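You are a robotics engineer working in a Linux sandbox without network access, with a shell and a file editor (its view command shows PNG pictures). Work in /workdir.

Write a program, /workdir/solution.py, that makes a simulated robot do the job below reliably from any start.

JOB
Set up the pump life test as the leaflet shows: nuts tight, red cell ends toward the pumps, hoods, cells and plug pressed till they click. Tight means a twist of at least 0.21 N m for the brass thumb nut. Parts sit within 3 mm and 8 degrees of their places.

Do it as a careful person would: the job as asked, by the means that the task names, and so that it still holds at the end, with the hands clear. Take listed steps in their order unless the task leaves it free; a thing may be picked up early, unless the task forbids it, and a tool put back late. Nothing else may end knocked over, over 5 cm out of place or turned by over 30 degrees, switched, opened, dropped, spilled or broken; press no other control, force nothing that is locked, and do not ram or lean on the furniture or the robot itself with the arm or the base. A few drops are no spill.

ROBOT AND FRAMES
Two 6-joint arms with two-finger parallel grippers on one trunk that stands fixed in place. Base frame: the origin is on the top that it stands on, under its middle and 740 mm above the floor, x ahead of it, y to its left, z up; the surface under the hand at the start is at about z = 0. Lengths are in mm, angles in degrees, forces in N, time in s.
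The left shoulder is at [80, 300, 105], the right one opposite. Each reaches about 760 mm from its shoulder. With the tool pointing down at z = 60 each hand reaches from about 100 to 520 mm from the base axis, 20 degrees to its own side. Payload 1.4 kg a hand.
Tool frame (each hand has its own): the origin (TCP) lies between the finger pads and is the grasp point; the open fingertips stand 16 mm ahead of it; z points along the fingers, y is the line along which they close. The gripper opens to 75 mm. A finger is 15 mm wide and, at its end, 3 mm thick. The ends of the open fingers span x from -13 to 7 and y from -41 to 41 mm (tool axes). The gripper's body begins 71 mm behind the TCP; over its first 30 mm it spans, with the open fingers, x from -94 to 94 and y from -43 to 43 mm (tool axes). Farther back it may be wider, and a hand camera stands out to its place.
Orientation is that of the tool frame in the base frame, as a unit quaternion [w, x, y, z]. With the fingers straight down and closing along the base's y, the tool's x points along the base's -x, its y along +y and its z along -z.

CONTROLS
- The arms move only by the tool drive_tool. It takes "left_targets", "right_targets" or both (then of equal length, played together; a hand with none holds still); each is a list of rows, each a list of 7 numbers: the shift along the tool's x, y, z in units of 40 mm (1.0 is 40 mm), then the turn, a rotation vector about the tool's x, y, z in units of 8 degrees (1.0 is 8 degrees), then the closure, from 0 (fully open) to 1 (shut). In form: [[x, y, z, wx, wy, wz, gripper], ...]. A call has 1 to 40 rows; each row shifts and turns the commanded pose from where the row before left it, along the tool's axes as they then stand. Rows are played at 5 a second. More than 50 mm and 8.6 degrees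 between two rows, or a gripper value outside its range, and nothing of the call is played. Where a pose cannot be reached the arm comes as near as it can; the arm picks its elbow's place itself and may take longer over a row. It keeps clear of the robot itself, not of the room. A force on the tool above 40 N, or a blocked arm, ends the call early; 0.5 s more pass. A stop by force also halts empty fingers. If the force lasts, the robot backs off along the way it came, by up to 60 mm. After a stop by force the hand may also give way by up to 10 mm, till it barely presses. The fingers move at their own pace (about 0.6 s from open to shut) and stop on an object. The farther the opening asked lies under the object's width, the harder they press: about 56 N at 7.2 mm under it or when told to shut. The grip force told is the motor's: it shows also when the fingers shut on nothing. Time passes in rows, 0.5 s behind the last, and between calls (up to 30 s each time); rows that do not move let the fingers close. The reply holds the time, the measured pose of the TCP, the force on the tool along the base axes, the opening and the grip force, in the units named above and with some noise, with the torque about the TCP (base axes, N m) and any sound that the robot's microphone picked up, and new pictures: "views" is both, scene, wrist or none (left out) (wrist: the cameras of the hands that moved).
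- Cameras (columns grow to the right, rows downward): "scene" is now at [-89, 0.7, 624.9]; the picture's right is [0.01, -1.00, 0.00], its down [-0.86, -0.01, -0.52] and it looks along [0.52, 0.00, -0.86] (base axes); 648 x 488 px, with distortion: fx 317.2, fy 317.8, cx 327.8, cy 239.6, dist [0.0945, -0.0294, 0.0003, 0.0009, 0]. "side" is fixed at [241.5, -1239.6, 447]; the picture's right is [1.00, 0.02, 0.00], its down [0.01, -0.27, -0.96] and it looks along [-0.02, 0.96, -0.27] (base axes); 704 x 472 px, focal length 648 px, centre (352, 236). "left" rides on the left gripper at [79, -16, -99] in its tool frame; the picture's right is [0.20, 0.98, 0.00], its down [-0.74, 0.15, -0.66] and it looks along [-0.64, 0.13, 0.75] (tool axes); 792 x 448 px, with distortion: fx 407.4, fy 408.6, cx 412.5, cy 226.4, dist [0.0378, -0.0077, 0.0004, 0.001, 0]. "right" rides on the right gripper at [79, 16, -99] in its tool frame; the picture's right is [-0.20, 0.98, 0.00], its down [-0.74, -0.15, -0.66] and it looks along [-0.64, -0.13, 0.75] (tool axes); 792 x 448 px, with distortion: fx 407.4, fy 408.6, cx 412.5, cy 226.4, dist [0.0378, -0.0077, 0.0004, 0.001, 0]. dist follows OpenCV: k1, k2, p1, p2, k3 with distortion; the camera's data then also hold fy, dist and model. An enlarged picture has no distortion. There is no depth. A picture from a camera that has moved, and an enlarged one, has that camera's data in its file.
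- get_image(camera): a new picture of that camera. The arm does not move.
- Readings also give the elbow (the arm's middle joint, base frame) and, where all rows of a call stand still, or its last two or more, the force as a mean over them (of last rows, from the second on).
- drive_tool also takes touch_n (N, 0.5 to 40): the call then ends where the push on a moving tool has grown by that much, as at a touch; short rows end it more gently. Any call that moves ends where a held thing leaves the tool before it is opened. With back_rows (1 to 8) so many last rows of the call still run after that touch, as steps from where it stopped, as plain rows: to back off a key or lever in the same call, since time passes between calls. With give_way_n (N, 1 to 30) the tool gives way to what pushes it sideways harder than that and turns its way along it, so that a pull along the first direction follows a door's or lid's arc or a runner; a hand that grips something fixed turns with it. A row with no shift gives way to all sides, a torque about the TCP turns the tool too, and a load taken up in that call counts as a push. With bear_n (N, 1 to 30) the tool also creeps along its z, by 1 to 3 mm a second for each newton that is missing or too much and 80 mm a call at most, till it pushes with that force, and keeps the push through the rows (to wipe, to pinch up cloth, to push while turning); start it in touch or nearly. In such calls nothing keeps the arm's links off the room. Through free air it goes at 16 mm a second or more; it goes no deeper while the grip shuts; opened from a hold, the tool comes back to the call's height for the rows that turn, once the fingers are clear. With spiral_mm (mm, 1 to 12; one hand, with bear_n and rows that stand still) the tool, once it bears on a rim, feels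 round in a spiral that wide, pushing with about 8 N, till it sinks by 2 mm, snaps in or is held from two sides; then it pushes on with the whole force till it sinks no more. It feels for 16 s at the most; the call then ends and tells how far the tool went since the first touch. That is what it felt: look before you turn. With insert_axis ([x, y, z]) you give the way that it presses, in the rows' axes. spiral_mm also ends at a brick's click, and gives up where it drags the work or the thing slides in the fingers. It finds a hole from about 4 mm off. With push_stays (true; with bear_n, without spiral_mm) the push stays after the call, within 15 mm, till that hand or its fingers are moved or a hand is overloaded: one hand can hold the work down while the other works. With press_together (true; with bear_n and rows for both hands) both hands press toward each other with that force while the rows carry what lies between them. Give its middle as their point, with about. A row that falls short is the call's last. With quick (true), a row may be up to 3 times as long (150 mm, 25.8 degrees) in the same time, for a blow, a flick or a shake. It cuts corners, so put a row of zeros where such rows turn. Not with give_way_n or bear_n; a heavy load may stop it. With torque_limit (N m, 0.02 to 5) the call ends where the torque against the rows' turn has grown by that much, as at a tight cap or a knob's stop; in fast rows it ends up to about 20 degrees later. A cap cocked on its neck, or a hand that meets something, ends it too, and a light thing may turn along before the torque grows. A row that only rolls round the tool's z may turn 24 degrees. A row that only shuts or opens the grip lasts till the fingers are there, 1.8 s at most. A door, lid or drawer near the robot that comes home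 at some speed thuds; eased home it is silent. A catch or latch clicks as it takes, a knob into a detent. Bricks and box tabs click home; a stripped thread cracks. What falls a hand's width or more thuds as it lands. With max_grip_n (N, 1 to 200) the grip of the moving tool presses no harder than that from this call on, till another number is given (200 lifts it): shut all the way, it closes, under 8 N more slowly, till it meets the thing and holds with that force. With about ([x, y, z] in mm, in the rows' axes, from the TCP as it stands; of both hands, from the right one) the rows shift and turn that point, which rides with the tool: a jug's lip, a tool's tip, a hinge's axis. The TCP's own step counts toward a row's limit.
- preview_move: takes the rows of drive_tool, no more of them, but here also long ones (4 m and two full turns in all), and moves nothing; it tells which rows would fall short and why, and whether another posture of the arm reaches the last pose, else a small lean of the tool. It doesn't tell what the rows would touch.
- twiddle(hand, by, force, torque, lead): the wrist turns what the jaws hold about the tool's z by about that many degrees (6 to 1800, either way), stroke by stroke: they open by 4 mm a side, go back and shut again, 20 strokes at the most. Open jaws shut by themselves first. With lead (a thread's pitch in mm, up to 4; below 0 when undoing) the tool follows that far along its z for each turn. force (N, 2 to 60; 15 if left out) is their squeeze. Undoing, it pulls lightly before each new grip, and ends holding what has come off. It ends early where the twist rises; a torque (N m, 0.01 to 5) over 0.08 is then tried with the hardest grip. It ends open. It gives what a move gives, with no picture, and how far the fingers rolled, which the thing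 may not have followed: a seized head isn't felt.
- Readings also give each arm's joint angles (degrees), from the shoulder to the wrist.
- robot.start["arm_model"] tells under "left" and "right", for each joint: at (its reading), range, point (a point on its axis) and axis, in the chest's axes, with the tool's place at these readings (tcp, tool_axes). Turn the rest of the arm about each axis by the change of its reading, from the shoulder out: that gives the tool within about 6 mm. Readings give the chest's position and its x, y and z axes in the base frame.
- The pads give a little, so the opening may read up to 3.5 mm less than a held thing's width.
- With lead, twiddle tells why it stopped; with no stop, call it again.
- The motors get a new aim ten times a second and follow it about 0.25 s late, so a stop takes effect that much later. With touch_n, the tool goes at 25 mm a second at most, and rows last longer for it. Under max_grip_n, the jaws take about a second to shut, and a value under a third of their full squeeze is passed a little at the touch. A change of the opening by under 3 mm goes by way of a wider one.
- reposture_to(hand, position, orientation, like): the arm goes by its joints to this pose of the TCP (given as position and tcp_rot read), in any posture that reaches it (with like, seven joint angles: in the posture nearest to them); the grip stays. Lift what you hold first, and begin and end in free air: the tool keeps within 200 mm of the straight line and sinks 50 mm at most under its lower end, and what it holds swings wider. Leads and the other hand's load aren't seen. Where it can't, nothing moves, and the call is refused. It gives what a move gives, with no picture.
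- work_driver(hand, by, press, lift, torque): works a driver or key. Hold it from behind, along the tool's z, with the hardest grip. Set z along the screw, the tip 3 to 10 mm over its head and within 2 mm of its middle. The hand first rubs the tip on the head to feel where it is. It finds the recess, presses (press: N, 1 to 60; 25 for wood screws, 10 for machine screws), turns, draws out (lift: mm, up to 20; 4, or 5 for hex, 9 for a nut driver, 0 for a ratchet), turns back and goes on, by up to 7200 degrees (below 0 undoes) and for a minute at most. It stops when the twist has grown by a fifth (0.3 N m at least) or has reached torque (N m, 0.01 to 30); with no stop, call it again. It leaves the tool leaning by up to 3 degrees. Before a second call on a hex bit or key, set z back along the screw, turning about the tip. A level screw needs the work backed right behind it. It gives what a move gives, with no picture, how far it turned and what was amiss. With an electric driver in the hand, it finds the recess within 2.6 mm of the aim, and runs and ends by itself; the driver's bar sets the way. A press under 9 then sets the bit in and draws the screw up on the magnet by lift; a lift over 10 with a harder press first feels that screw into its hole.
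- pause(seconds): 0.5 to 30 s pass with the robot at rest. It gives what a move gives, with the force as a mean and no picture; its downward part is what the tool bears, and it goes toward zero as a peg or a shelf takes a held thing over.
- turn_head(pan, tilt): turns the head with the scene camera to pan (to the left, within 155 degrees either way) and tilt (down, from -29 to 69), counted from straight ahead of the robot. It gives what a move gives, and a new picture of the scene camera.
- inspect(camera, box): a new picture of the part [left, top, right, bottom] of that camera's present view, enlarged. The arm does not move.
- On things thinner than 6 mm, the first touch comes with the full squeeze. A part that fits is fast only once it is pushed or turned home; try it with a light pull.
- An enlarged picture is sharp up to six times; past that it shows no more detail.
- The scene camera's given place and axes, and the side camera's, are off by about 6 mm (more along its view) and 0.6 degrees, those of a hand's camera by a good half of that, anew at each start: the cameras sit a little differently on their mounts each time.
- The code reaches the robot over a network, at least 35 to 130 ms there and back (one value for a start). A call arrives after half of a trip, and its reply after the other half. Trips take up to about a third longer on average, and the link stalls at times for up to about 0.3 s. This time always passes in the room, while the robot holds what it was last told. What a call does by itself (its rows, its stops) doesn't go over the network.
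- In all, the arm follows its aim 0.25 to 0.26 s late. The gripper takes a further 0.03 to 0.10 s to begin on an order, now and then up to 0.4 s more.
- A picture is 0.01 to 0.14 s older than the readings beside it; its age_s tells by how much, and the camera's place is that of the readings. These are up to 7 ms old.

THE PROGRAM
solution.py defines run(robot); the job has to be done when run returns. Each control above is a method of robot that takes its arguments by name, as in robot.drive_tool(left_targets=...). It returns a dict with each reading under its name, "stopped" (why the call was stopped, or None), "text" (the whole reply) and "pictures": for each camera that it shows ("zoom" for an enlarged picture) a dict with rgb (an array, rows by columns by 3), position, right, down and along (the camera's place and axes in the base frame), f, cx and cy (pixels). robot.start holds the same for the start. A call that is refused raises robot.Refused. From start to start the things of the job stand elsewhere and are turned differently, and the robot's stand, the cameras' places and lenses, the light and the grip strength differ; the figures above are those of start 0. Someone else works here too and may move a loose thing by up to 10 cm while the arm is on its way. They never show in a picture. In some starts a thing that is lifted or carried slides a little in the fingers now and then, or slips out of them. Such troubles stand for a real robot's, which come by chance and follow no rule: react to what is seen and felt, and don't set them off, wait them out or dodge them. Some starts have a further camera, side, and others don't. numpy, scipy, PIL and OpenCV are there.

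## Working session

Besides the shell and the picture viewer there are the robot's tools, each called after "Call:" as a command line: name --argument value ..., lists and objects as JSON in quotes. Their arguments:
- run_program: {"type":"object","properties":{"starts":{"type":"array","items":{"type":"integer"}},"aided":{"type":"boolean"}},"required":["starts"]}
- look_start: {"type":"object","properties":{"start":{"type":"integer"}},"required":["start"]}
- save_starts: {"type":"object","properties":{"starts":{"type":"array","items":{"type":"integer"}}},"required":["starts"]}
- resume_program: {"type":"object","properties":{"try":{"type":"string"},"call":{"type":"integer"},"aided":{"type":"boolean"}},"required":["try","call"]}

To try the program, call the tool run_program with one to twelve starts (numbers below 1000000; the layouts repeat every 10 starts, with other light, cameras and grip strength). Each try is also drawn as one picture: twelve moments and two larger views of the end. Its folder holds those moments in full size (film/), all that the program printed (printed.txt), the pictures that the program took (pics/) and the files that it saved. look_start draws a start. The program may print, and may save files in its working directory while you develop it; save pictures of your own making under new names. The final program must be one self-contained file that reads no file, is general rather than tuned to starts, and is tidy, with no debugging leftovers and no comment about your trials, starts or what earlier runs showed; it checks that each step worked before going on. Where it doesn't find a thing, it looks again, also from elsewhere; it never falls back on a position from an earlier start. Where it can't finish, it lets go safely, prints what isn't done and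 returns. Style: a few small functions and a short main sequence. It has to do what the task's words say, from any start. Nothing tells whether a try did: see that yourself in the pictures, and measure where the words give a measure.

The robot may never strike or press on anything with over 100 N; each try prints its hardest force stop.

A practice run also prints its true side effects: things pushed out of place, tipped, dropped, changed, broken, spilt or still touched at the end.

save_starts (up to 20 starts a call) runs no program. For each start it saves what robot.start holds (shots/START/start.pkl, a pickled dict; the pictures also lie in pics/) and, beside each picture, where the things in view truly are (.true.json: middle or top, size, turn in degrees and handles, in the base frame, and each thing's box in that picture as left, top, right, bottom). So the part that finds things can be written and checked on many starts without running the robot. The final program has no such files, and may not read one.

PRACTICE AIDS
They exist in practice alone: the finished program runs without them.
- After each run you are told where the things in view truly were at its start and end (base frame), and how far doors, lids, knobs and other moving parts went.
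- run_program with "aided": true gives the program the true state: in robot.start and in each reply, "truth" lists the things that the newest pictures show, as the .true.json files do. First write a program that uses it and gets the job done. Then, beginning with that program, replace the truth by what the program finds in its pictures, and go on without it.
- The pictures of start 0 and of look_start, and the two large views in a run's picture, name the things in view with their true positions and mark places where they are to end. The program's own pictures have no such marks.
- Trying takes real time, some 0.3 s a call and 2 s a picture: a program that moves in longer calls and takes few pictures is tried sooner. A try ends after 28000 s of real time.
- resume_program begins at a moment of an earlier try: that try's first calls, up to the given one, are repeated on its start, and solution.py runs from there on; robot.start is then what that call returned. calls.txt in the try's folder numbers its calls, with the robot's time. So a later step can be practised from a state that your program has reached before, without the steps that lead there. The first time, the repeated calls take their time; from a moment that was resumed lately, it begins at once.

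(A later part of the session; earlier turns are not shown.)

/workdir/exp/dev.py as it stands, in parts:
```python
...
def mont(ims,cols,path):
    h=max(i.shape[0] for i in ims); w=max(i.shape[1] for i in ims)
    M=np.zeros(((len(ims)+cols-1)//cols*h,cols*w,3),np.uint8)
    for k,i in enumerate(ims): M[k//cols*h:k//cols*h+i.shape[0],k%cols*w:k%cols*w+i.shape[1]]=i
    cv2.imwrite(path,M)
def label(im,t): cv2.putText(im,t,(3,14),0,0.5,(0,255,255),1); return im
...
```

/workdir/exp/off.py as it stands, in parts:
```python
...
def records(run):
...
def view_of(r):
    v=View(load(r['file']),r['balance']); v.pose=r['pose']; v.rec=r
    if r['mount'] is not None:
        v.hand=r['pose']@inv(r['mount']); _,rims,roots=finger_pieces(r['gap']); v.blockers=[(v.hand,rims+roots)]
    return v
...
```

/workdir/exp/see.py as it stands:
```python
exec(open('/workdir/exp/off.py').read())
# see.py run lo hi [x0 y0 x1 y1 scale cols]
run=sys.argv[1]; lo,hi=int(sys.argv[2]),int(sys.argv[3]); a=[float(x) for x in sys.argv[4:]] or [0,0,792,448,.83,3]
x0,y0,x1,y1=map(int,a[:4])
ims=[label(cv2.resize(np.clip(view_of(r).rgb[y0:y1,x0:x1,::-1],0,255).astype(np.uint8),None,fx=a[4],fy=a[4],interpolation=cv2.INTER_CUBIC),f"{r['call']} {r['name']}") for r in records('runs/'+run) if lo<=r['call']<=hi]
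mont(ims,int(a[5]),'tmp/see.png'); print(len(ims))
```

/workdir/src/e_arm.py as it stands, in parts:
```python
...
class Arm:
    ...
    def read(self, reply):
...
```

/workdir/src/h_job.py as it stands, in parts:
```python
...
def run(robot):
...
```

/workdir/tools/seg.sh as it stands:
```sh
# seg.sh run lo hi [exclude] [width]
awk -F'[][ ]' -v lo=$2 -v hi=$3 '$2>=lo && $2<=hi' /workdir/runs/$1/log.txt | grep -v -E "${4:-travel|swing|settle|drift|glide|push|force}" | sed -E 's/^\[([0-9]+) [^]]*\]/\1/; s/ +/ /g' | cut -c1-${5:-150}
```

```bash
cd /workdir && X="travel|swing|settle|drift|glide|push|force|parts|SEATED|stroke|tighten|line up|STALL|may "; echo 240; bash tools/seg.sh 021_start240 451 1031 "$X" 120 | awk '!/examine/ || $3>0.45' | head -70
```

```text
240
451 DROP nut 8 17 [ 271.35 -122.66 82.52]
469 stray 1.0 23.0 [ 291.12 -178.18 22.4 ] [-0.07 0.02 -1. ]
484 examine 0.87 34.0 [ 301.35 -182.68 13.13] [-0.08 0.04 -1. ] [ 9.77 -4.39 -15.55 1.27 0.1 2.45]
484 examine 0.91 23.66 [ 301.11 -182.4 13.91] [-0.08 0.04 -1. ] [-0.25 0.28 0.77 0.04 0.27 -0.06]
484 examine 0.77 21.62 [ 300.6 -182.17 14.55] [-0.08 0.04 -1. ] [-0.75 0.51 1.41 -0.01 0.25 0.09]
484 examine 0.76 37.0 [ 300.07 -182.29 -7.3 ] [ 0.07 -0.02 1. ] [ 9.96 -4.34 -15.94 0.3 -0.45 1.55]
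484 examine 0.76 24.97 [ 299.45 -181.86 -5.98] [ 0.08 -0.02 1. ] [-0.62 0.44 1.32 -0.16 0.57 -0.04]
484 examine 0.63 22.17 [ 298.96 -181.66 -5.32] [ 0.08 -0.02 1. ] [-1.11 0.63 1.97 -0.23 0.62 0.19]
484 stray 0.83 24.0 [ 295.44 -180.54 6.95] [ 0.12 -0.03 0.99]
496 examine 0.74 38.55 [ 299.52 -182.12 -7.04] [ 0.1 -0.04 0.99] [ 4.82 -1.76 -7.74 0.57 -0.87 1.78]
496 examine 0.71 22.01 [ 299.01 -181.6 -5.55] [ 0.1 -0.03 0.99] [-0.51 0.51 1.49 -0.03 -0.45 1.22]
496 examine 0.73 25.42 [ 298.3 -181.26 -4.68] [ 0.11 -0.04 0.99] [-1.23 0.85 2.37 0.32 0.27 3.2 ]
496 examine 0.92 37.82 [ 300.57 -182.14 15.09] [-0.1 0.05 -0.99] [ 3.52 -1.2 -5.55 1.73 -0.99 5.28]
496 examine 0.8 19.94 [ 300.96 -182.38 14.49] [-0.1 0.04 -0.99] [ 0.4 -0.24 -0.61 -0.31 -0.12 -0.14]
496 examine 0.86 24.2 [ 300.41 -182.08 15.24] [-0.1 0.05 -0.99] [-0.16 0.06 0.15 -0.01 -0.03 0.27]
496 stray 0.73 27.15 [ 270.61 -170.02 46.31] [ 0.21 -0.02 0.98]
508 examine 0.77 35.96 [ 297.74 -181.39 -4.15] [ 0.15 -0.04 0.99] [ 28.48 -11.48 -44.32 1.12 -3.81 -0.18]
508 examine 0.79 22.96 [ 298.53 -181.84 -5.2 ] [ 0.14 -0.04 0.99] [ 0.79 -0.45 -1.05 -0.18 -0.76 0.22]
508 examine 0.61 18.91 [ 298.03 -181.56 -4.66] [ 0.14 -0.04 0.99] [ 0.29 -0.17 -0.5 -0.07 -0.37 0.39]
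508 examine 0.8 29.66 [ 299.43 -181.06 18.77] [-0.16 0.02 -0.99] [ 25.86 -10.77 -41.02 0.15 -3.16 -0.91]
508 examine 0.91 21.0 [ 301.13 -182.22 15.49] [-0.16 0.01 -0.99] [ 1.7 -1.17 -3.28 -0.9 -0.12 -0.95]
508 examine 0.7 17.6 [ 300.77 -181.95 16.07] [-0.16 0.01 -0.99] [ 1.34 -0.89 -2.7 -0.77 0.03 -0.58]
534 stray 0.69 22.0 [ 281.57 -169.45 15.01] [ 1. -0.03 -0. ]
546 examine 0.65 20.64 [ 290.49 -181.38 3.39] [ 0.98 -0.14 -0.11] [ 15.21 -12.12 -11.63 -0.48 6.07 -6.18]
599 MOVE nut right False 5.24 [ 130.54 -249.45 0. ] [150. 0. 0.] lean -0.0
603 refind nut 0.78 59.81 moved [ 0.15 -0.12 -0. 0. 0. -0.51] z -0.79
607 gripped nut 26.6 38.5 [ 0.26 0.41 -0.06 -0.14 -0.29 0.23]
612 hold nut 0 [ 0.71 -0.01 -0.23 0.1 0.13] [ 0.69 -0.5 -0.25 0.91 0.14] [ 0.69 -0.07 -0.2 0.67 1.8 ]
614 PRESSED nut True 5 [ 0.44 -0.14 -0.85 -0.14 -0.02 -0.15]
631 stray 0.96 22.0 [ 289.18 -178.05 16.01] [ 0.95 -0.25 -0.18]
646 examine 0.62 19.89 [ 290.71 -179.52 5.79] [ 0.94 -0.26 -0.22] [ 7.52 -3.05 -11.37 0.13 2.19 -0.67]
646 examine 0.75 12.0 [ 290.11 -179.28 6.6 ] [ 0.94 -0.26 -0.21] [ 6.92 -2.81 -10.56 2.16 0.77 -0.98]
646 examine 0.5 24.74 [ 308.29 -183.71 4.85] [-0.93 0.27 0.24] [ 5.99 -2.21 -8.63 1.1 3.33 -1.58]
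646 examine 0.53 17.01 [ 308.22 -184.51 4.45] [-0.95 0.21 0.23] [ 5.92 -3.01 -9.02 2.9 2.02 1.74]
646 stray 0.68 26.0 [ 271.21 -169.76 45.23] [ 0.23 -0.1 0.97]
658 examine 0.75 36.0 [ 297.24 -180.73 -3.87] [ 0.18 -0.09 0.98] [ 27.5 -11.6 -43.01 -0.75 -3.02 -0.1 ]
658 examine 0.72 21.0 [ 298.05 -181.14 -4.97] [ 0.16 -0.09 0.98] [ 0.81 -0.41 -1.1 -0.12 -1.08 -0.78]
658 examine 0.6 19.15 [ 297.73 -181.04 -4.76] [ 0.18 -0.09 0.98] [ 0.49 -0.31 -0.89 0.06 -0.37 0.54]
658 examine 0.88 30.89 [ 298.35 -181.21 20.71] [-0.17 0.1 -0.98] [ 23.91 -10.07 -37.87 -0.45 -3.34 -1.19]
658 examine 0.82 19.6 [ 301.16 -182.96 15.53] [-0.17 0.08 -0.98] [ 2.82 -1.76 -5.18 -0.23 -0.46 3.13]
658 examine 0.73 19.0 [ 301.04 -182.88 15.68] [-0.18 0.09 -0.98] [ 2.69 -1.67 -5.04 0.17 -0.22 4.57]
658 stray 0.85 22.0 [ 296.02 -180.34 6.14] [0.1 0.01 1. ]
670 examine 0.69 36.83 [ 299.74 -182.58 -6.61] [0.07 0.03 1. ] [ 4.34 -2.15 -6.48 -0.75 -1.42 -0.85]
670 examine 0.8 23.85 [ 299.4 -182.26 -5.8 ] [0.08 0.02 1. ] [-0.34 0.33 0.81 0.15 0.17 -0.36]
670 examine 0.58 20.13 [ 298.71 -182.02 -4.9 ] [0.08 0.03 1. ] [-1.02 0.57 1.7 -0.42 0.33 -0.99]
670 examine 0.88 36.96 [ 301.27 -182.04 13.69] [-0.09 -0.04 -1. ] [ 3.89 -1.88 -6.18 -1.36 -0.68 -0.74]
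670 examine 0.96 23.0 [ 300.93 -181.77 14.46] [-0.08 -0.03 -1. ] [-0.34 0.27 0.77 0.16 -0.14 0.07]
670 examine 0.75 21.11 [ 300.15 -181.41 15.44] [-0.08 -0.03 -1. ] [-1.12 0.63 1.75 0.21 -0.25 0.5 ]
674 stray 0.69 21.41 [ 278.3 -170.47 15.62] [0.99 0.14 0.05]
728 stray 0.72 26.68 [ 299.67 -191.2 13.79] [-0.07 0.97 -0.22]
740 examine 0.46 11.0 [ 300.36 -191.65 8. ] [-0.03 0.94 -0.34] [ 0.26 5.69 -7.15 -7.12 -1.89 -1.6 ]
740 examine 0.48 10.48 [ 300.21 -193.85 10.65] [-0.06 0.95 -0.29] [ 0.11 3.49 -4.5 -4.89 2.76 -1.45]
762 MOVE nut left True 2.98 [149.44 -0.83 0. ] [337.4 114.92 87. ] lean -0.0
766 refind nut 0.86 66.43 moved [ 0.26 -1.59 -0. 0. 0. 0.14] z -0.57
770 gripped nut 26.8 32.9 [ 0.19 0.3 -0.31 -0.07 0.03 0. ]
775 hold nut 0 [0.85 0.25 0.28 0.11 0.11] [ 0.84 -0.07 0.32 0.53 0.05] [0.85 0.29 0.27 0.22 0.81]
777 DIP nut 0 3.48 [-0.17 -0.29 14.52 0.47 0.47 0.07]
779 PRESSED nut True 5 [ 0.1 -1.41 -1.82 -0.38 -0.2 -0.18]
835 REPLY {'stopped': 'stopped in row 22 (left hand): the held thing left the tool; the commanded pose is now the measur
865 MOVE nut right False 7.99 [ 296.85 -179.91 0. ] [ 300. -300. 0.] lean 24.0
869 refind nut 0.0 0 moved [0. 0. 0. 0. 0. 0.] z 0.0
869 FAILED the nut is no longer where it was ['fit_all', 'carry_out', 'take', 'refind']
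885 stray 0.92 22.0 [ 291.39 -178.6 22.27] [-0.13 0.06 -0.99]
897 examine 0.79 30.89 [ 301.43 -182.62 13.54] [-0.09 0.04 -0.99] [ 9.21 -3.65 -14.96 -0.78 -2.27 1.28]
897 examine 0.9 24.3 [ 301.04 -182.32 14.35] [-0.09 0.04 -1. ] [-0.39 0.29 0.81 0.02 -0.24 0.39]
897 examine 0.66 17.69 [ 300.56 -182.16 14.83] [-0.09 0.04 -0.99] [-0.87 0.46 1.29 0.2 -0.1 1.87]
897 examine 0.69 33.95 [ 300.04 -182.21 -7.84] [ 0.13 -0.05 0.99] [ 10.47 -4.41 -16.45 -0.81 -0.23 -1.88]
897 examine 0.84 27.0 [ 298.96 -181.44 -5.62] [ 0.13 -0.04 0.99] [-1.07 0.78 2.22 -0.54 0.25 -0.65]
897 examine 0.46 16.19 [ 298.49 -181.45 -5.03] [ 0.13 -0.04 0.99] [-0.47 -0.02 0.59 0.05 0.04 0. ]
897 stray 0.8 24.0 [ 296. -180.43 6.13] [ 0.13 -0.07 0.99]
```

```bash
cd /workdir && python3 exp/see.py 021_start240 470 484 0 0 792 600 .6 3; cp tmp/see.png tmp/see1.png;  python3 exp/see.py 021_start240 866 870 0 0 792 600 .8 3; bash tools/seg.sh 021_start240 455 470 "travel|swing|settle|drift|glide" 300
```

```text
3
1
461 parts [('nut', 131, -249), ('hood', 162, -179), ('hood', 277, -201), ('hood', 222, -301), ('hood', 108, -144), ('cell', 439, -202), ('cell', 439, -340), ('cell', 438, -248), ('cell', 438, -294), ('plug', 340, -241)]
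465 SEATED nut 0.1 [ 0.19 0.44 -2.2 -0. 0. -0. ] 5.91
469 SEATED nut 0.12 [-0.22 0.02 -3.78 -0. -0. 0. ] 7.08
469 stray 1.0 23.0 [ 291.12 -178.18 22.4 ] [-0.07 0.02 -1. ]
```

View /workdir/tmp/see1.png

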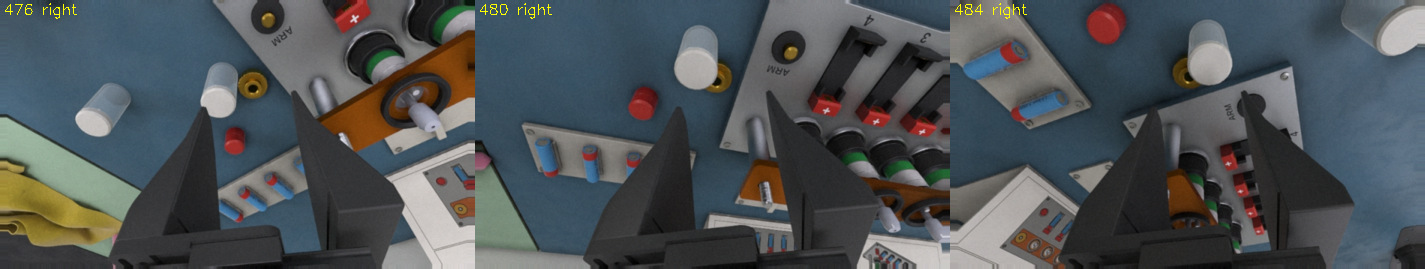

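View /workdir/tmp/see.png

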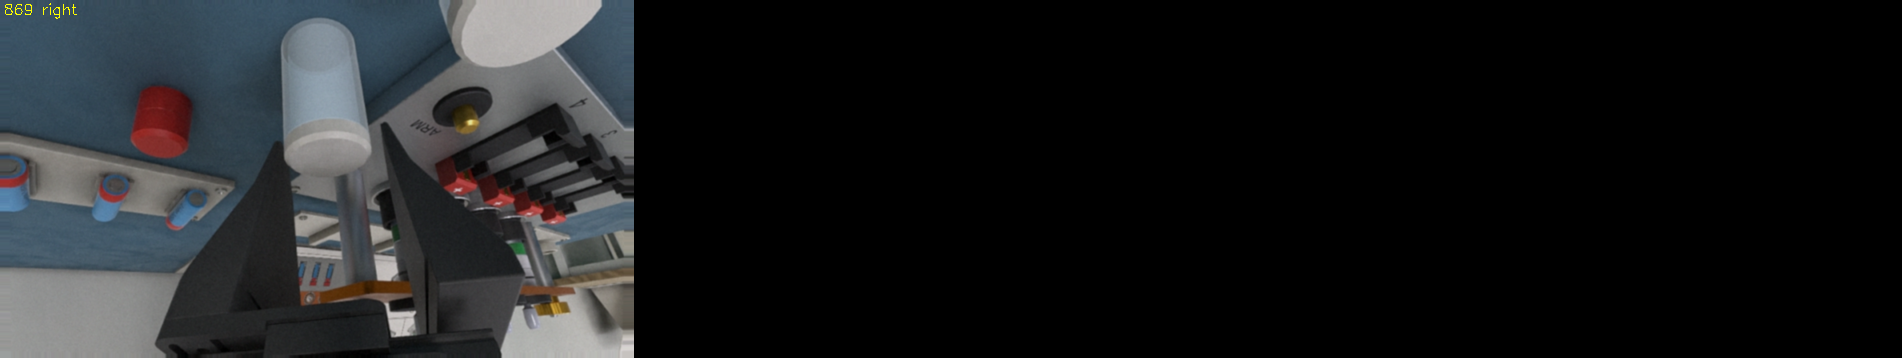

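```bash
cd /workdir && X="travel|swing|settle|drift|glide|push|force|parts|SEATED|stroke|tighten|line up|STALL|may |DIP|REPLY|hold"; echo 240; bash tools/seg.sh 021_start240 2016 2300 "$X" 110 | awk '!/examine/ || $3>0.45' | head -30; echo 241;  bash tools/seg.sh 021_start241 759 1110 "$X" 110 | awk '!/examine/ || $3>0.45' | head -40
```

```text
240
2016 DROP plug 4 7 [ 260.07 -136.06 50.21]
2034 stray 1.0 24.0 [ 351.62 -306.51 13.67] [-0.99 -0.1 0.1 ]
2046 examine 0.87 39.0 [ 366.68 -306.53 9.69] [-0.98 -0.17 -0.01] [ 3.18 -1.23 -2.82 -0.44 -6. 4.19]
2046 examine 0.94 44.0 [ 366.13 -306.15 9.44] [-0.98 -0.18 -0.01] [-0.54 0.38 -0.25 -0.91 -0.2 0.22]
2046 examine 0.88 42.0 [ 365.11 -305.38 11.92] [-0.98 -0.18 -0.01] [-1.03 0.77 2.49 2.64 0.44 -0.06]
2046 examine 0.51 22.0 [ 345.14 -315.06 0.18] [ 0.99 0.16 -0.04] [ 11.88 -6.68 -15.28 0.09 -3.31 3.67]
2046 examine 0.66 31.0 [ 341.15 -310.85 9.38] [0.94 0.24 0.22] [ 7.89 -2.47 -6.08 5.42 -17.66 8.75]
2050 MOVE plug right True 3.86 [ 365.11 -305.38 11.92] [ 258.22 -133.34 14.6 ] lean -44.41
2054 refind plug 1.0 61.0 moved [-0.7 -0.16 -1.1 -0.06 0.28 0.16] z 10.82
2059 gripped plug 20.9 33.7 [ 1.13 -0.24 0.72 -0.4 -0.49 0.05]
2160 PRESSED plug 0 22 [ 0.71 3.02 6.95 1.77 0.08 -0.44]
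2178 PRESSED plug 0 22 [-1.76 4.72 7.08 1.94 0.26 0.2 ]
2185 FAILED the plug does not go into its place ['fit_all', 'carry_out', 'seat', 'insert']
2193 PRESSED plug True 5 [-0.91 -0.55 0.04 0.12 0.01 -0.34]
2206 MOVE plug right True 1.07 [ 164.96 -208.94 0. ] [ 258.22 -133.34 14.6 ] lean 22.0
2210 refind plug 0.9 55.0 moved [ 1.1 0.3 0.01 -0. 0. 0.04] z 1.62
2214 gripped plug 20.9 33.4 [-0.26 -0.2 -0.08 -0.01 -0.14 -0.03]
2247 PRESSED plug 0 22 [ 1.63 2.04 7.97 0.79 -0.92 0.27]
2259 PRESSED plug 0 22 [ 1.38 1.22 7.88 0.77 -1.1 -0.02]
2279 PRESSED plug 0 22 [ 2.31 1.99 7.95 0.83 -1.14 0.18]
2292 PRESSED plug 0 22 [ 1.34 2.38 7.91 0.84 -0.91 0.1 ]
241
759 DROP nut 6 17 [ 269.33 -144.5 97.84]
777 stray 0.81 25.22 [ 274.44 -161.63 19.67] [ 0.03 -0.02 -1. ]
792 examine 0.86 40.27 [ 279.44 -162.69 19.98] [-0.15 -0.06 -0.99] [ 5.19 -1.2 -5.98 -2.23 10.41 0.26]
792 examine 0.5 24.09 [ 278.88 -162.25 21.99] [-0.17 -0.07 -0.98] [-0.56 0.44 2.01 -0.15 1.13 0.97]
792 examine 0.53 31.93 [ 279.42 -164.79 -3.01] [-0.12 0.01 0.99] [ 4.57 -2.86 -8.89 0.79 -5.17 0.92]
792 examine 0.51 30.89 [ 278.48 -164.13 -1.3 ] [-0.11 0.01 0.99] [-0.94 0.66 1.71 -0.2 0.59 -0.5 ]
792 stray 0.64 24.35 [ 278.94 -163.45 5.27] [-0.08 -0.09 0.99]
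804 examine 0.52 25.0 [ 278.41 -162.66 -0.79] [-0.08 -0.09 0.99] [-1.05 0.21 0.19 -0. -0.3 2.47]
804 examine 0.57 18.3 [ 278.5 -165.66 16.78] [ 0.03 0.06 -1. ] [ 0.7 -0.96 -2.18 -1.63 3.23 -1.56]
804 examine 0.59 29.0 [ 275.8 -164.49 21.18] [ 0.03 0.05 -1. ] [-2. 0.21 2.22 -2.28 2.94 -1.43]
808 stray 0.94 44.0 [ 304.81 -154.96 5.1 ] [0.02 0. 1. ]
820 examine 0.84 48.74 [ 302.09 -153.35 0.47] [ 0.04 -0.01 1. ] [-2.58 1.61 1.67 0.98 1.04 9.44]
820 examine 0.72 41.26 [ 303.04 -153.37 1.11] [ 0.03 -0.02 1. ] [ 0.95 -0.02 0.65 0.24 -0.62 1.12]
820 examine 0.77 45.33 [ 302.82 -153.48 0.89] [ 0.03 -0.01 1. ] [-0.22 -0.11 -0.22 -0.42 0.01 -0.16]
820 examine 0.92 41.38 [ 302.97 -153.72 20.6 ] [-0.07 0.05 -1. ] [-2.14 1.24 1.7 3.17 2.42 6.44]
820 examine 0.72 32.24 [ 303.61 -153.77 20.17] [-0.06 0.05 -1. ] [ 0.63 -0.05 -0.43 0.04 -0.13 -0.24]
838 MOVE nut right False 4.83 [ 302.82 -153.48 0.89] [120. -30. 0.] lean -0.0
842 refind nut 0.6 41.23 moved [-1.45 -0.12 -0.31 0.07 0.06 0.05] z 0.58
847 gripped nut 27.0 37.8 [-0. 0. 0.83 -0.02 0.01 -0.11]
857 PRESSED nut True 5 [ 0.42 0.82 -0.34 0.38 -0.11 -0.21]
866 MOVE nut left True 2.56 [120.14 -29.55 0. ] [289.98 174.55 87. ] lean -0.0
870 refind nut 0.92 72.58 moved [-0.35 -0.78 -0.01 0. 0. 0.24] z -1.54
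876 gripped nut 26.8 33.5 [0.27 0.14 0.48 0.11 0.07 0.3 ]
886 PRESSED nut True 5 [ 1.16 0.22 -2.94 0.36 -0.24 0.04]
968 MOVE nut right True 3.04 [ 276.59 -160.83 0. ] [292.35 -73.44 87. ] lean -0.0
972 refind nut 0.48 38.62 moved [-0.57 0.04 -0. 0. 0. -0.33] z -2.3
976 gripped nut 27.4 33.8 [ 0.97 -0.71 0.48 0.09 -0.04 -0.29]
1093 FAILED the nut does not go into its place ['fit_all', 'carry_out', 'seat', 'insert']
1099 PRESSED nut True 5 [ 0.38 -0.03 0.5 0.07 -0.14 0.12]
```

```bash
cd /workdir && cat > exp/seen.py <<'E'
exec(open('/workdir/exp/off.py').read())
# seen.py scale cols run:call[:x0,y0,x1,y1] ...
ims=[]; R={}
for a in sys.argv[3:]:
    p=a.split(':'); run=p[0]
    if run not in R: R[run]=records('runs/'+run)
    r=min(R[run],key=lambda r:abs(r['call']-int(p[1]))); x0,y0,x1,y1=map(int,p[2].split(',')) if len(p)>2 else (0,0,800,600)
    s=float(sys.argv[1])*792/(min(x1,792)-x0)
    ims.append(label(cv2.resize(np.clip(view_of(r).rgb[y0:y1,x0:x1,::-1],0,255).astype(np.uint8),None,fx=s,fy=s,interpolation=cv2.INTER_CUBIC),f"{run[-3:]} {r['call']} {r['name']}"))
mont(ims,int(sys.argv[2]),'tmp/see.png')
E
python3 exp/seen.py .55 4 021_start240:2038 021_start240:2042 021_start240:2054 021_start240:2064 021_start240:2210 021_start240:2220 021_start241:784 021_start241:788 021_start241:972 021_start241:982 021_start241:1106 021_start241:1108
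```

```text
(no output)
```

View /workdir/tmp/see.png

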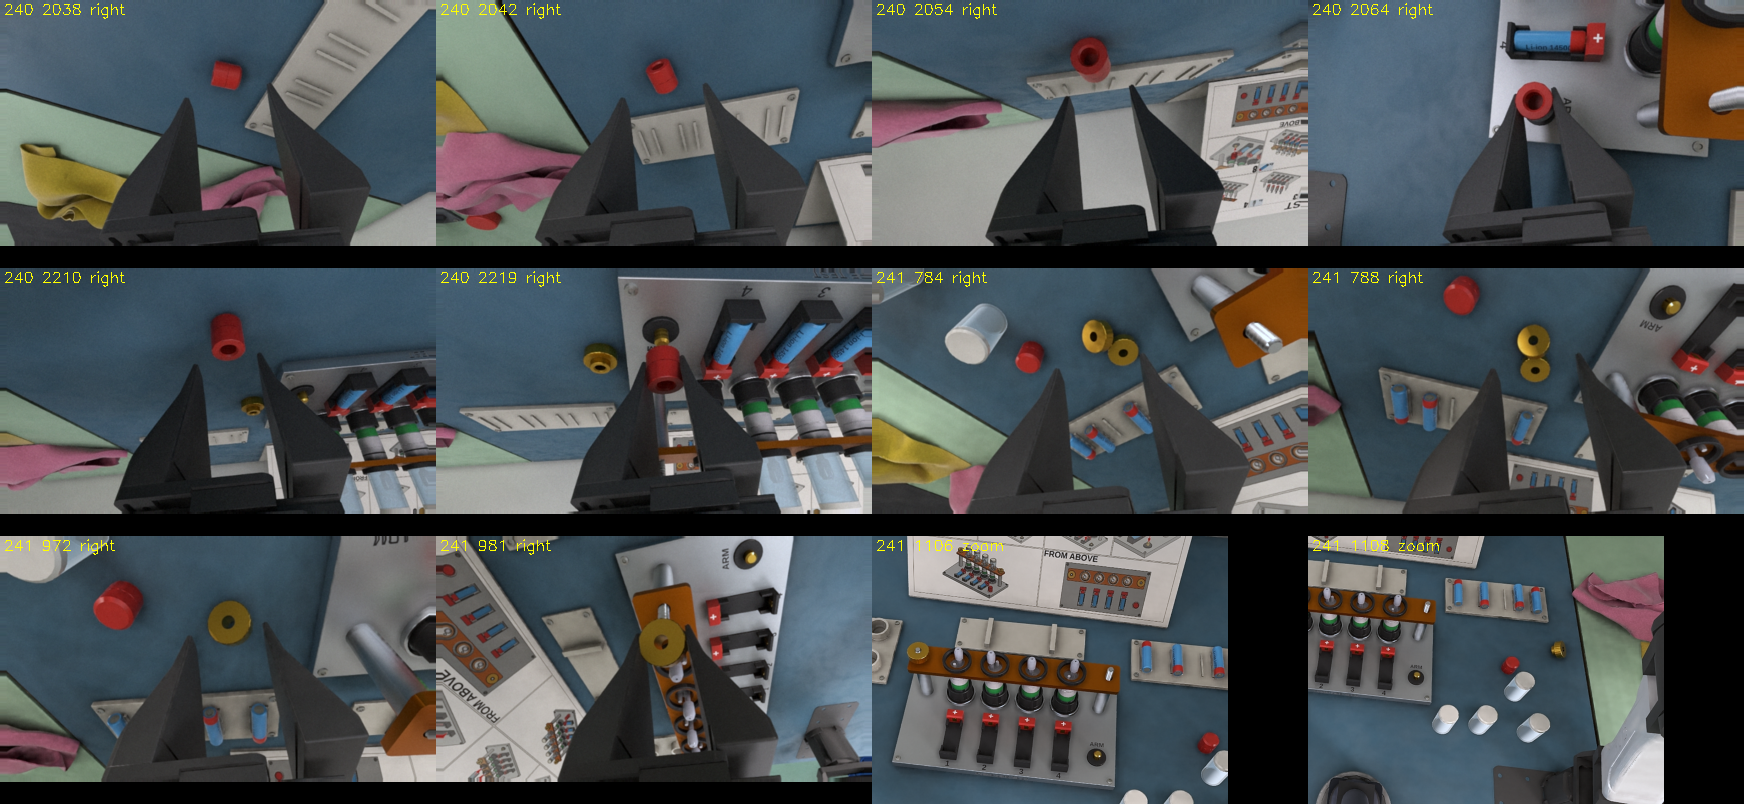

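```bash
cd /workdir && X="travel|swing|settle|drift|glide|push|force|parts|SEATED|stroke|tighten|line up|STALL|may |DIP|REPLY|hold"; echo 244; bash tools/seg.sh 021_start244 426 945 "$X" 110 | awk '!/examine/ || $3>0.45' | head -24; echo 243;  bash tools/seg.sh 021_start243 575 592 "travel|swing" 250 | head -5; echo 246; bash tools/seg.sh 021_start246 1236 1490 "$X" 110 | awk '!/examine/ || $3>0.45' | head -20; bash tools/seg.sh 021_start246 1236 1359 "travel" | grep -c "may "; echo 245;  bash tools/seg.sh 021_start245 1900 2042 "$X" 110 | awk '!/examine/ || $3>0.45' | head -20
```

```text
244
426 DROP pump 12 16 [292.03 -32.4 99.66]
442 stray 0.87 53.0 [334.69 -15.92 50.45] [ 0.49 -0.87 -0.07]
454 examine 0.85 74.21 [340.42 26.33 18.36] [ 0.45 -0.89 -0.02] [ 28.5 1.66 -35.15 -5.37 4.42 -2.04]
454 examine 0.86 97.0 [343.6 25.32 13.06] [ 0.44 -0.9 0.02] [ 3.19 -1.01 -5.31 -1.63 -1.25 -1.02]
454 examine 0.94 91.0 [343.8 25.01 13.59] [ 0.44 -0.9 0.01] [ 0.2 -0.31 0.54 0.28 -0.16 0.16]
459 MOVE pump left False 7.15 [343.8 25.01 13.59] [154.61 261.68 12.49] lean 75.72
463 refind pump 0.82 94.0 moved [-0.69 1.32 0. 0.02 -0.1 -0.05] z 13.6
469 gripped pump 23.5 35.6 [ 0.26 -0.3 1.25 0.31 -0.33 -0.14]
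476 PRESSED pump True 5 [-0.27 0.81 1.35 -0.05 0.23 -0.13]
493 stray 0.87 53.0 [193.46 283.71 17.49] [0.86 0.51 0.02]
523 stray 0.7 48.0 [164.13 268.25 11.24] [-0.9 -0.44 -0.06]
539 stray 1.0 21.0 [169.55 253.54 18.57] [-0.89 -0.45 -0.04]
553 MOVE pump left True 0.84 [333.02 258.6 8. ] [294.18 -36.62 18. ] lean 22.0
557 refind pump 0.86 104.62 moved [-1.22 0.14 0. -0. -0. -0.44] z 8.06
560 gripped pump 23.1 36.2 [ 0.02 -0.46 0.41 0.08 0.15 0.02]
570 PRESSED pump True 5 [-0.52 1.35 -0.57 0.32 0.13 0.07]
588 stray 0.89 54.0 [193.48 283.74 17.43] [0.86 0.51 0.02]
591 stray 0.64 41.0 [163.01 268.01 11.1 ] [-0.89 -0.46 -0.07]
645 stray 0.92 22.0 [166.73 256.58 16.67] [-0.87 -0.49 -0.03]
659 MOVE pump left True 0.9 [393.16 258.9 8. ] [293.97 13.38 18. ] lean 22.0
663 refind pump 0.86 102.0 moved [-0.96 -0.42 0. 0. 0. 0.45] z 9.12
668 gripped pump 23.5 36.3 [-0.49 -0.18 -0.18 -0.07 0.48 0.22]
677 PRESSED pump True 5 [-0.4 1.16 -0.35 0.23 0.17 0.01]
695 stray 0.85 53.0 [194.97 285.13 14.79] [0.88 0.48 0.02]
243
577 parts [('nut', 338, -186), ('hood', 247, -302), ('hood', 380, -222), ('hood', 309, -227), ('hood', 156, -167), ('cell', 452, -206), ('cell', 452, -344), ('cell', 438, -267), ('cell', 451, -298), ('plug', 328, -278)]
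578 may right [149.74 89.03 18.1 ] [ 77.73 43.07 -25.67 -19.24 -0.13 -1.66] True True
579 may right [134.74 -90.97 18.1 ] [ 73.05 3.9 30.49 -35.96 -0.14 3.01] True True
580 may right [ 194. -240. 18.1] [ 22.56 -16.4 48.66 -33.49 -0.28 -21.5 ] True True
581 may right [149.74 89.03 18.1 ] [ 77.73 43.07 -25.67 -19.24 -0.13 -1.66] True True
246
1236 DROP cell 6 18 [399.44 -89.13 172.68]
1263 stray 0.89 57.0 [ 423.38 -138.42 8.79] [-0.05 -0. 1. ]
1275 examine 0.82 68.0 [ 422.76 -137.58 5.92] [-0. -0.05 1. ] [ 1.39 1.01 -2.77 2.49 2.79 0.91]
1275 examine 0.89 74.0 [ 422.78 -137.6 6.21] [-0. -0.05 1. ] [ 0.02 -0.02 0.29 0.25 -0.06 -0.01]
1275 examine 0.84 72.0 [ 422.98 -137.34 6.36] [-0.01 -0.03 1. ] [ 0.2 0.26 0.15 -0.92 -0.12 -0.04]
1355 MOVE cell right False 8.89 [ 422.98 -137.34 6.36] [132.99 -90. 6.99] lean 20.0
1359 refind cell 0.0 0 moved [0. 0. 0. 0. 0. 0.] z 6.36
1359 FAILED the cell is no longer where it was ['fit_all', 'carry_out', 'take', 'refind']
1386 stray 0.88 57.0 [ 422.13 -139.42 11.83] [ 0.09 -0.07 0.99]
1398 examine 0.81 67.0 [ 422.86 -137.59 5.6 ] [-0.01 0.03 1. ] [ 2.72 2.06 -6.39 -6.07 -5.3 -0.68]
1398 examine 0.88 74.0 [ 422.96 -137.61 6.03] [-0.01 0.03 1. ] [ 0.09 -0.01 0.43 0.3 -0.07 -0.01]
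1398 examine 0.85 72.0 [ 422.78 -137.5 6.52] [-0.01 0.02 1. ] [-0.18 0.1 0.49 0.52 0.14 -0.06]
1478 MOVE cell right False 10.81 [ 422.78 -137.5 6.52] [132.99 -90. 6.99] lean 20.0
1482 refind cell 0.0 0 moved [0. 0. 0. 0. 0. 0.] z 6.52
1482 FAILED the cell is no longer where it was ['fit_all', 'carry_out', 'take', 'refind']
77
245
1913 stray 0.82 23.0 [449.46 -66.12 13.81] [-0.1 0.01 0.99]
1925 examine 0.84 62.11 [454.96 -66.63 5.14] [-0.05 0.01 1. ] [ 7.51 -0.51 -8.47 -0.32 2.68 -0.27]
1925 examine 0.81 64.21 [453.72 -65.82 7.08] [-0.01 -0.06 1. ] [-1.24 0.8 1.95 3.91 2.37 -0.48]
1925 examine 0.83 68.0 [453.86 -66.13 6.68] [-0.01 -0.07 1. ] [ 0.14 -0.31 -0.4 0.97 0.04 -0.07]
2042 FAILED no cell can be gripped ['fit_all', 'next_move', 'next_move']
```

```bash
cd /workdir && X="travel|swing|settle|drift|glide|push|force|parts|stroke|tighten|line up|STALL|may |REPLY"; echo 240; bash tools/seg.sh 021_start240 1197 1400 "$X" 120 | grep -v -E "examine|stray" | head -30; echo 242;  bash tools/seg.sh 021_start242 685 850 "$X" 120 | grep -v -E "examine|stray" | head -34; echo 247;  bash tools/seg.sh 021_start247 302 353 "travel|swing|drift|parts" 120 | tail -12; bash tools/seg.sh 021_start247 660 700 "$X" 120 | head
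```

```text
240
1197 DROP hood 7 13 [265.63 -17.08 137.12]
1209 SEATED hood 0.07 [ 0.45 0.19 2.62 -0. 0. 0. ] 6.12
1213 SEATED hood 0.12 [-0.02 0.94 0.13 -0. 0. 0. ] 9.89
1304 MOVE hood right True 2.57 [ 19.57 -92.22 13.96] [337.56 65.92 87. ] lean 59.94
1308 refind hood 0.93 106.49 moved [-0.46 -1.75 0.61 -0.27 -0.85 0. ] z 14.57
1312 gripped hood 27.9 32.4 [ 0.95 -0.3 0.26 -0.01 0.16 -0.49]
1317 hold hood 0 [ 0.34 -0.28 -0.59 -1.76 -0.98] [ 0.34 -0.61 -0.27 -1.37 -1.01] [ 0.34 -0.43 -0.34 -1.55 -0.7 ]
1320 hold hood 0 [ 0.28 0.32 -0.43 -0.42 -0.51] [ 0.37 -0.19 0.26 0.26 0.18] [ 0.32 -0.04 0.02 0.01 -0.3 ]
1324 DIP hood 0 -0.06 [ 0.16 -0.35 5.06 -0.24 0.13 -0.05]
1330 DIP hood 1 -0.39 [-0.13 -0.03 5.39 0.16 0.32 0.01]
1336 hold hood 0 [0.3 0.04 0.15 0.03 0.67] [0.29 0.05 0.16 0.03 0.72] [ 0.31 0.09 -0.04 -0.13 0.07]
1340 DIP hood 2 0.08 [ 1.74 2.67 4.92 0.38 -0.21 0.07]
1346 DIP hood 3 1.41 [-0.41 -1.41 3.59 0.12 0.31 0.12]
1352 hold hood 0 [ 0.36 0.02 0.04 -0.04 0.09] [ 0.34 0.09 0.02 -0.1 0.19] [ 0.34 0.11 0.01 -0.12 0.26]
1356 DIP hood 4 0.22 [ 3.25 2.05 4.78 0.61 -0.38 -0.3 ]
1362 DIP hood 5 5.78 [-1.6 -2.24 -0.78 -0.55 0.38 -0.38]
1363 PRESSED hood True 5 [-2.49 -2.69 -2.34 -0.66 0.44 -0.14]
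1367 SEATED hood 0.17 [ 0.71 -0.58 -0.34 0. 0. -0. ] 18.11
1367 FAILED the hood does not sit in its place ['fit_all', 'carry_out', 'seat']
1377 SEATED hood 0.75 [-0.1 -0.82 0.37 0. 0. 0. ] 64.0
1381 SEATED hood 0.67 [ 0.53 -0.09 -0.8 -0. 0. -0. ] 55.91
1384 MOVE hood left True 1.61 [337.46 65.1 87.37] [337.56 65.92 87. ] lean 22.0
1388 refind hood 0.69 66.41 moved [-1.09 0.1 -0.27 0.1 0.5 -0.18] z 87.1
1391 gripped hood 27.9 37.5 [-0.81 0.19 -0.91 0.03 0.23 -0.11]
1396 hold hood 0 [ 0.58 0.7 0.03 -1.23 -0.27] [ 0.58 0.72 0.02 -1.29 -0.3 ] [ 0.58 0.75 -0.02 -1.31 -0.27]
1398 DIP hood 0 4.57 [-0.84 0.94 0.43 0.52 0.5 -0.05]
1399 PRESSED hood True 5 [-1.11 1.16 -0.03 0.45 0.41 -0.05]
242
685 DROP hood 9 14 [380.74 -16.5 127.79]
697 SEATED hood 0.04 [ 0.69 0.41 1. -0. 0. -0. ] 3.47
701 SEATED hood 0.11 [ 0.04 0.8 0.75 -0. 0. -0. ] 9.36
719 MOVE hood left True 10.7 [ 512.28 -179.8 14.73] [343.76 65.02 87. ] lean -53.57
724 refind hood 0.55 59.67 moved [-1.31 -1.13 -0.18 1.91 0.35 1. ] z 14.55
736 gripped hood 27.7 35.8 [ 0.8 -0.18 1.22 -0.04 -0.44 0.08]
737 FAILED the hood does not come up ['fit_all', 'carry_out', 'seat', 'lift']
751 SEATED hood 0.06 [-0.06 -0.15 0.19 -0. 0. -0. ] 5.23
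755 SEATED hood 0.1 [ 0.07 0.64 1.05 -0. 0. -0. ] 8.2
773 MOVE hood left True 12.8 [ 510.34 -176.24 15.51] [343.76 65.02 87. ] lean -54.0
778 refind hood 0.53 58.24 moved [-0.85 -0.92 -0.34 2.05 0.43 0.84] z 15.17
791 gripped hood 27.3 36.3 [ 0.46 -0.45 0.9 -0.39 0.11 -0.12]
797 hold hood 0 [ 0.53 1.66 -0.04 0.64 -0.28] [ 0.56 -0.97 0.25 3.01 -2.56] [ 0.57 -0.99 0.54 3.23 -2.42]
800 DIP hood 0 1.65 [-0.55 -1.83 3.35 -0.74 1.63 0.09]
809 DIP hood 1 0.31 [-1.45 -1.34 4.69 -1.3 2.22 0.6 ]
815 hold hood 0 [ 0.55 0.08 0.09 -0. 0.09] [ 0.6 -2.8 0.48 2.72 -2.12] [ 0.59 -2.74 0.64 2.7 -2.1 ]
817 DIP hood 2 4.26 [ 0.29 0.18 0.74 -0.08 0.86 0.33]
818 PRESSED hood True 5 [ 1.32 1.26 -1.37 0.45 0.24 0.11]
822 SEATED hood 0.28 [ 0.67 0.18 0.41 0. 0. -0. ] 20.68
822 FAILED the hood does not sit in its place ['fit_all', 'carry_out', 'seat']
832 SEATED hood 0.74 [-0.47 0.1 0.67 0. 0. 0. ] 61.51
836 SEATED hood 0.68 [-0.44 0.05 0.65 0. 0. 0. ] 57.44
839 MOVE hood left True 1.25 [343.3 65.12 87.67] [343.76 65.02 87. ] lean 22.0
843 refind hood 0.62 58.68 moved [-1.92 -0.73 -0.08 0.01 0.34 -0. ] z 87.59
847 gripped hood 27.7 35.1 [ 0.23 0.78 -0.97 0.06 0.19 0.26]
247
342 glide [ -0.46 -0.05 -61.46] miss [-2.18 0.55 -2.22 0.05 0.5 -0.02]
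342 settle 2.91 [-2.18 0.55 -3.22 0.05 0.5 -0.02] [ 0.05 0.03 0.68 -0.32 -0.14 0.06]
343 settle 3.09 [-1.13 0.44 -3.63 0.04 0.12 -0.14] [ 0.07 0.1 0.63 -0.49 -0.05 -0.17]
344 settle 2.92 [-2.13 1.36 -3.13 0.23 0.19 -0.14] [ 0. -0.12 0.89 -0.28 0.08 -0.23]
345 settle 2.83 [-1.82 1.48 -3.06 0.28 0.06 0.02] [-0.03 -0.29 1.15 -0.62 0.22 -0.02]
346 settle 3.0 [-1.85 1.9 -3.17 0.46 0.04 -0.1 ] [-0.02 -0.18 0.87 -0.22 0.35 -0.25]
347 settle 2.87 [-1.76 1.71 -3.06 0.34 -0.06 -0.11] [-0.03 -0.27 1.06 -0.46 0.3 -0.25]
348 settle 2.77 [-1.63 1.47 -2.94 0.8 0.3 -0. ] [-0.1 0.18 0.09 0.45 0.55 -0.05]
349 settle 2.94 [-1.83 1.35 -3.15 0.7 0.32 -0.21] [-0.06 0.3 -0.07 0.65 0.42 -0.33]
351 gripped pump 23.5 36.2 [ 0.15 0.13 1.76 -0.25 0.09 0.12]
352 glide [ 0. 0. 18.] miss [ 1.77 -3.09 13.04 -1.34 -0.77 -0.13]
352 FAILED the pump does not come up ['fit_all', 'carry_out', 'lift']
662 refind nut 0.82 64.74 moved [-0.79 -1.38 -0. 0. -0. -0.17] z 0.06
665 gripped nut 26.5 35.6 [-0.69 0.39 0.27 0.14 0.15 0.03]
```

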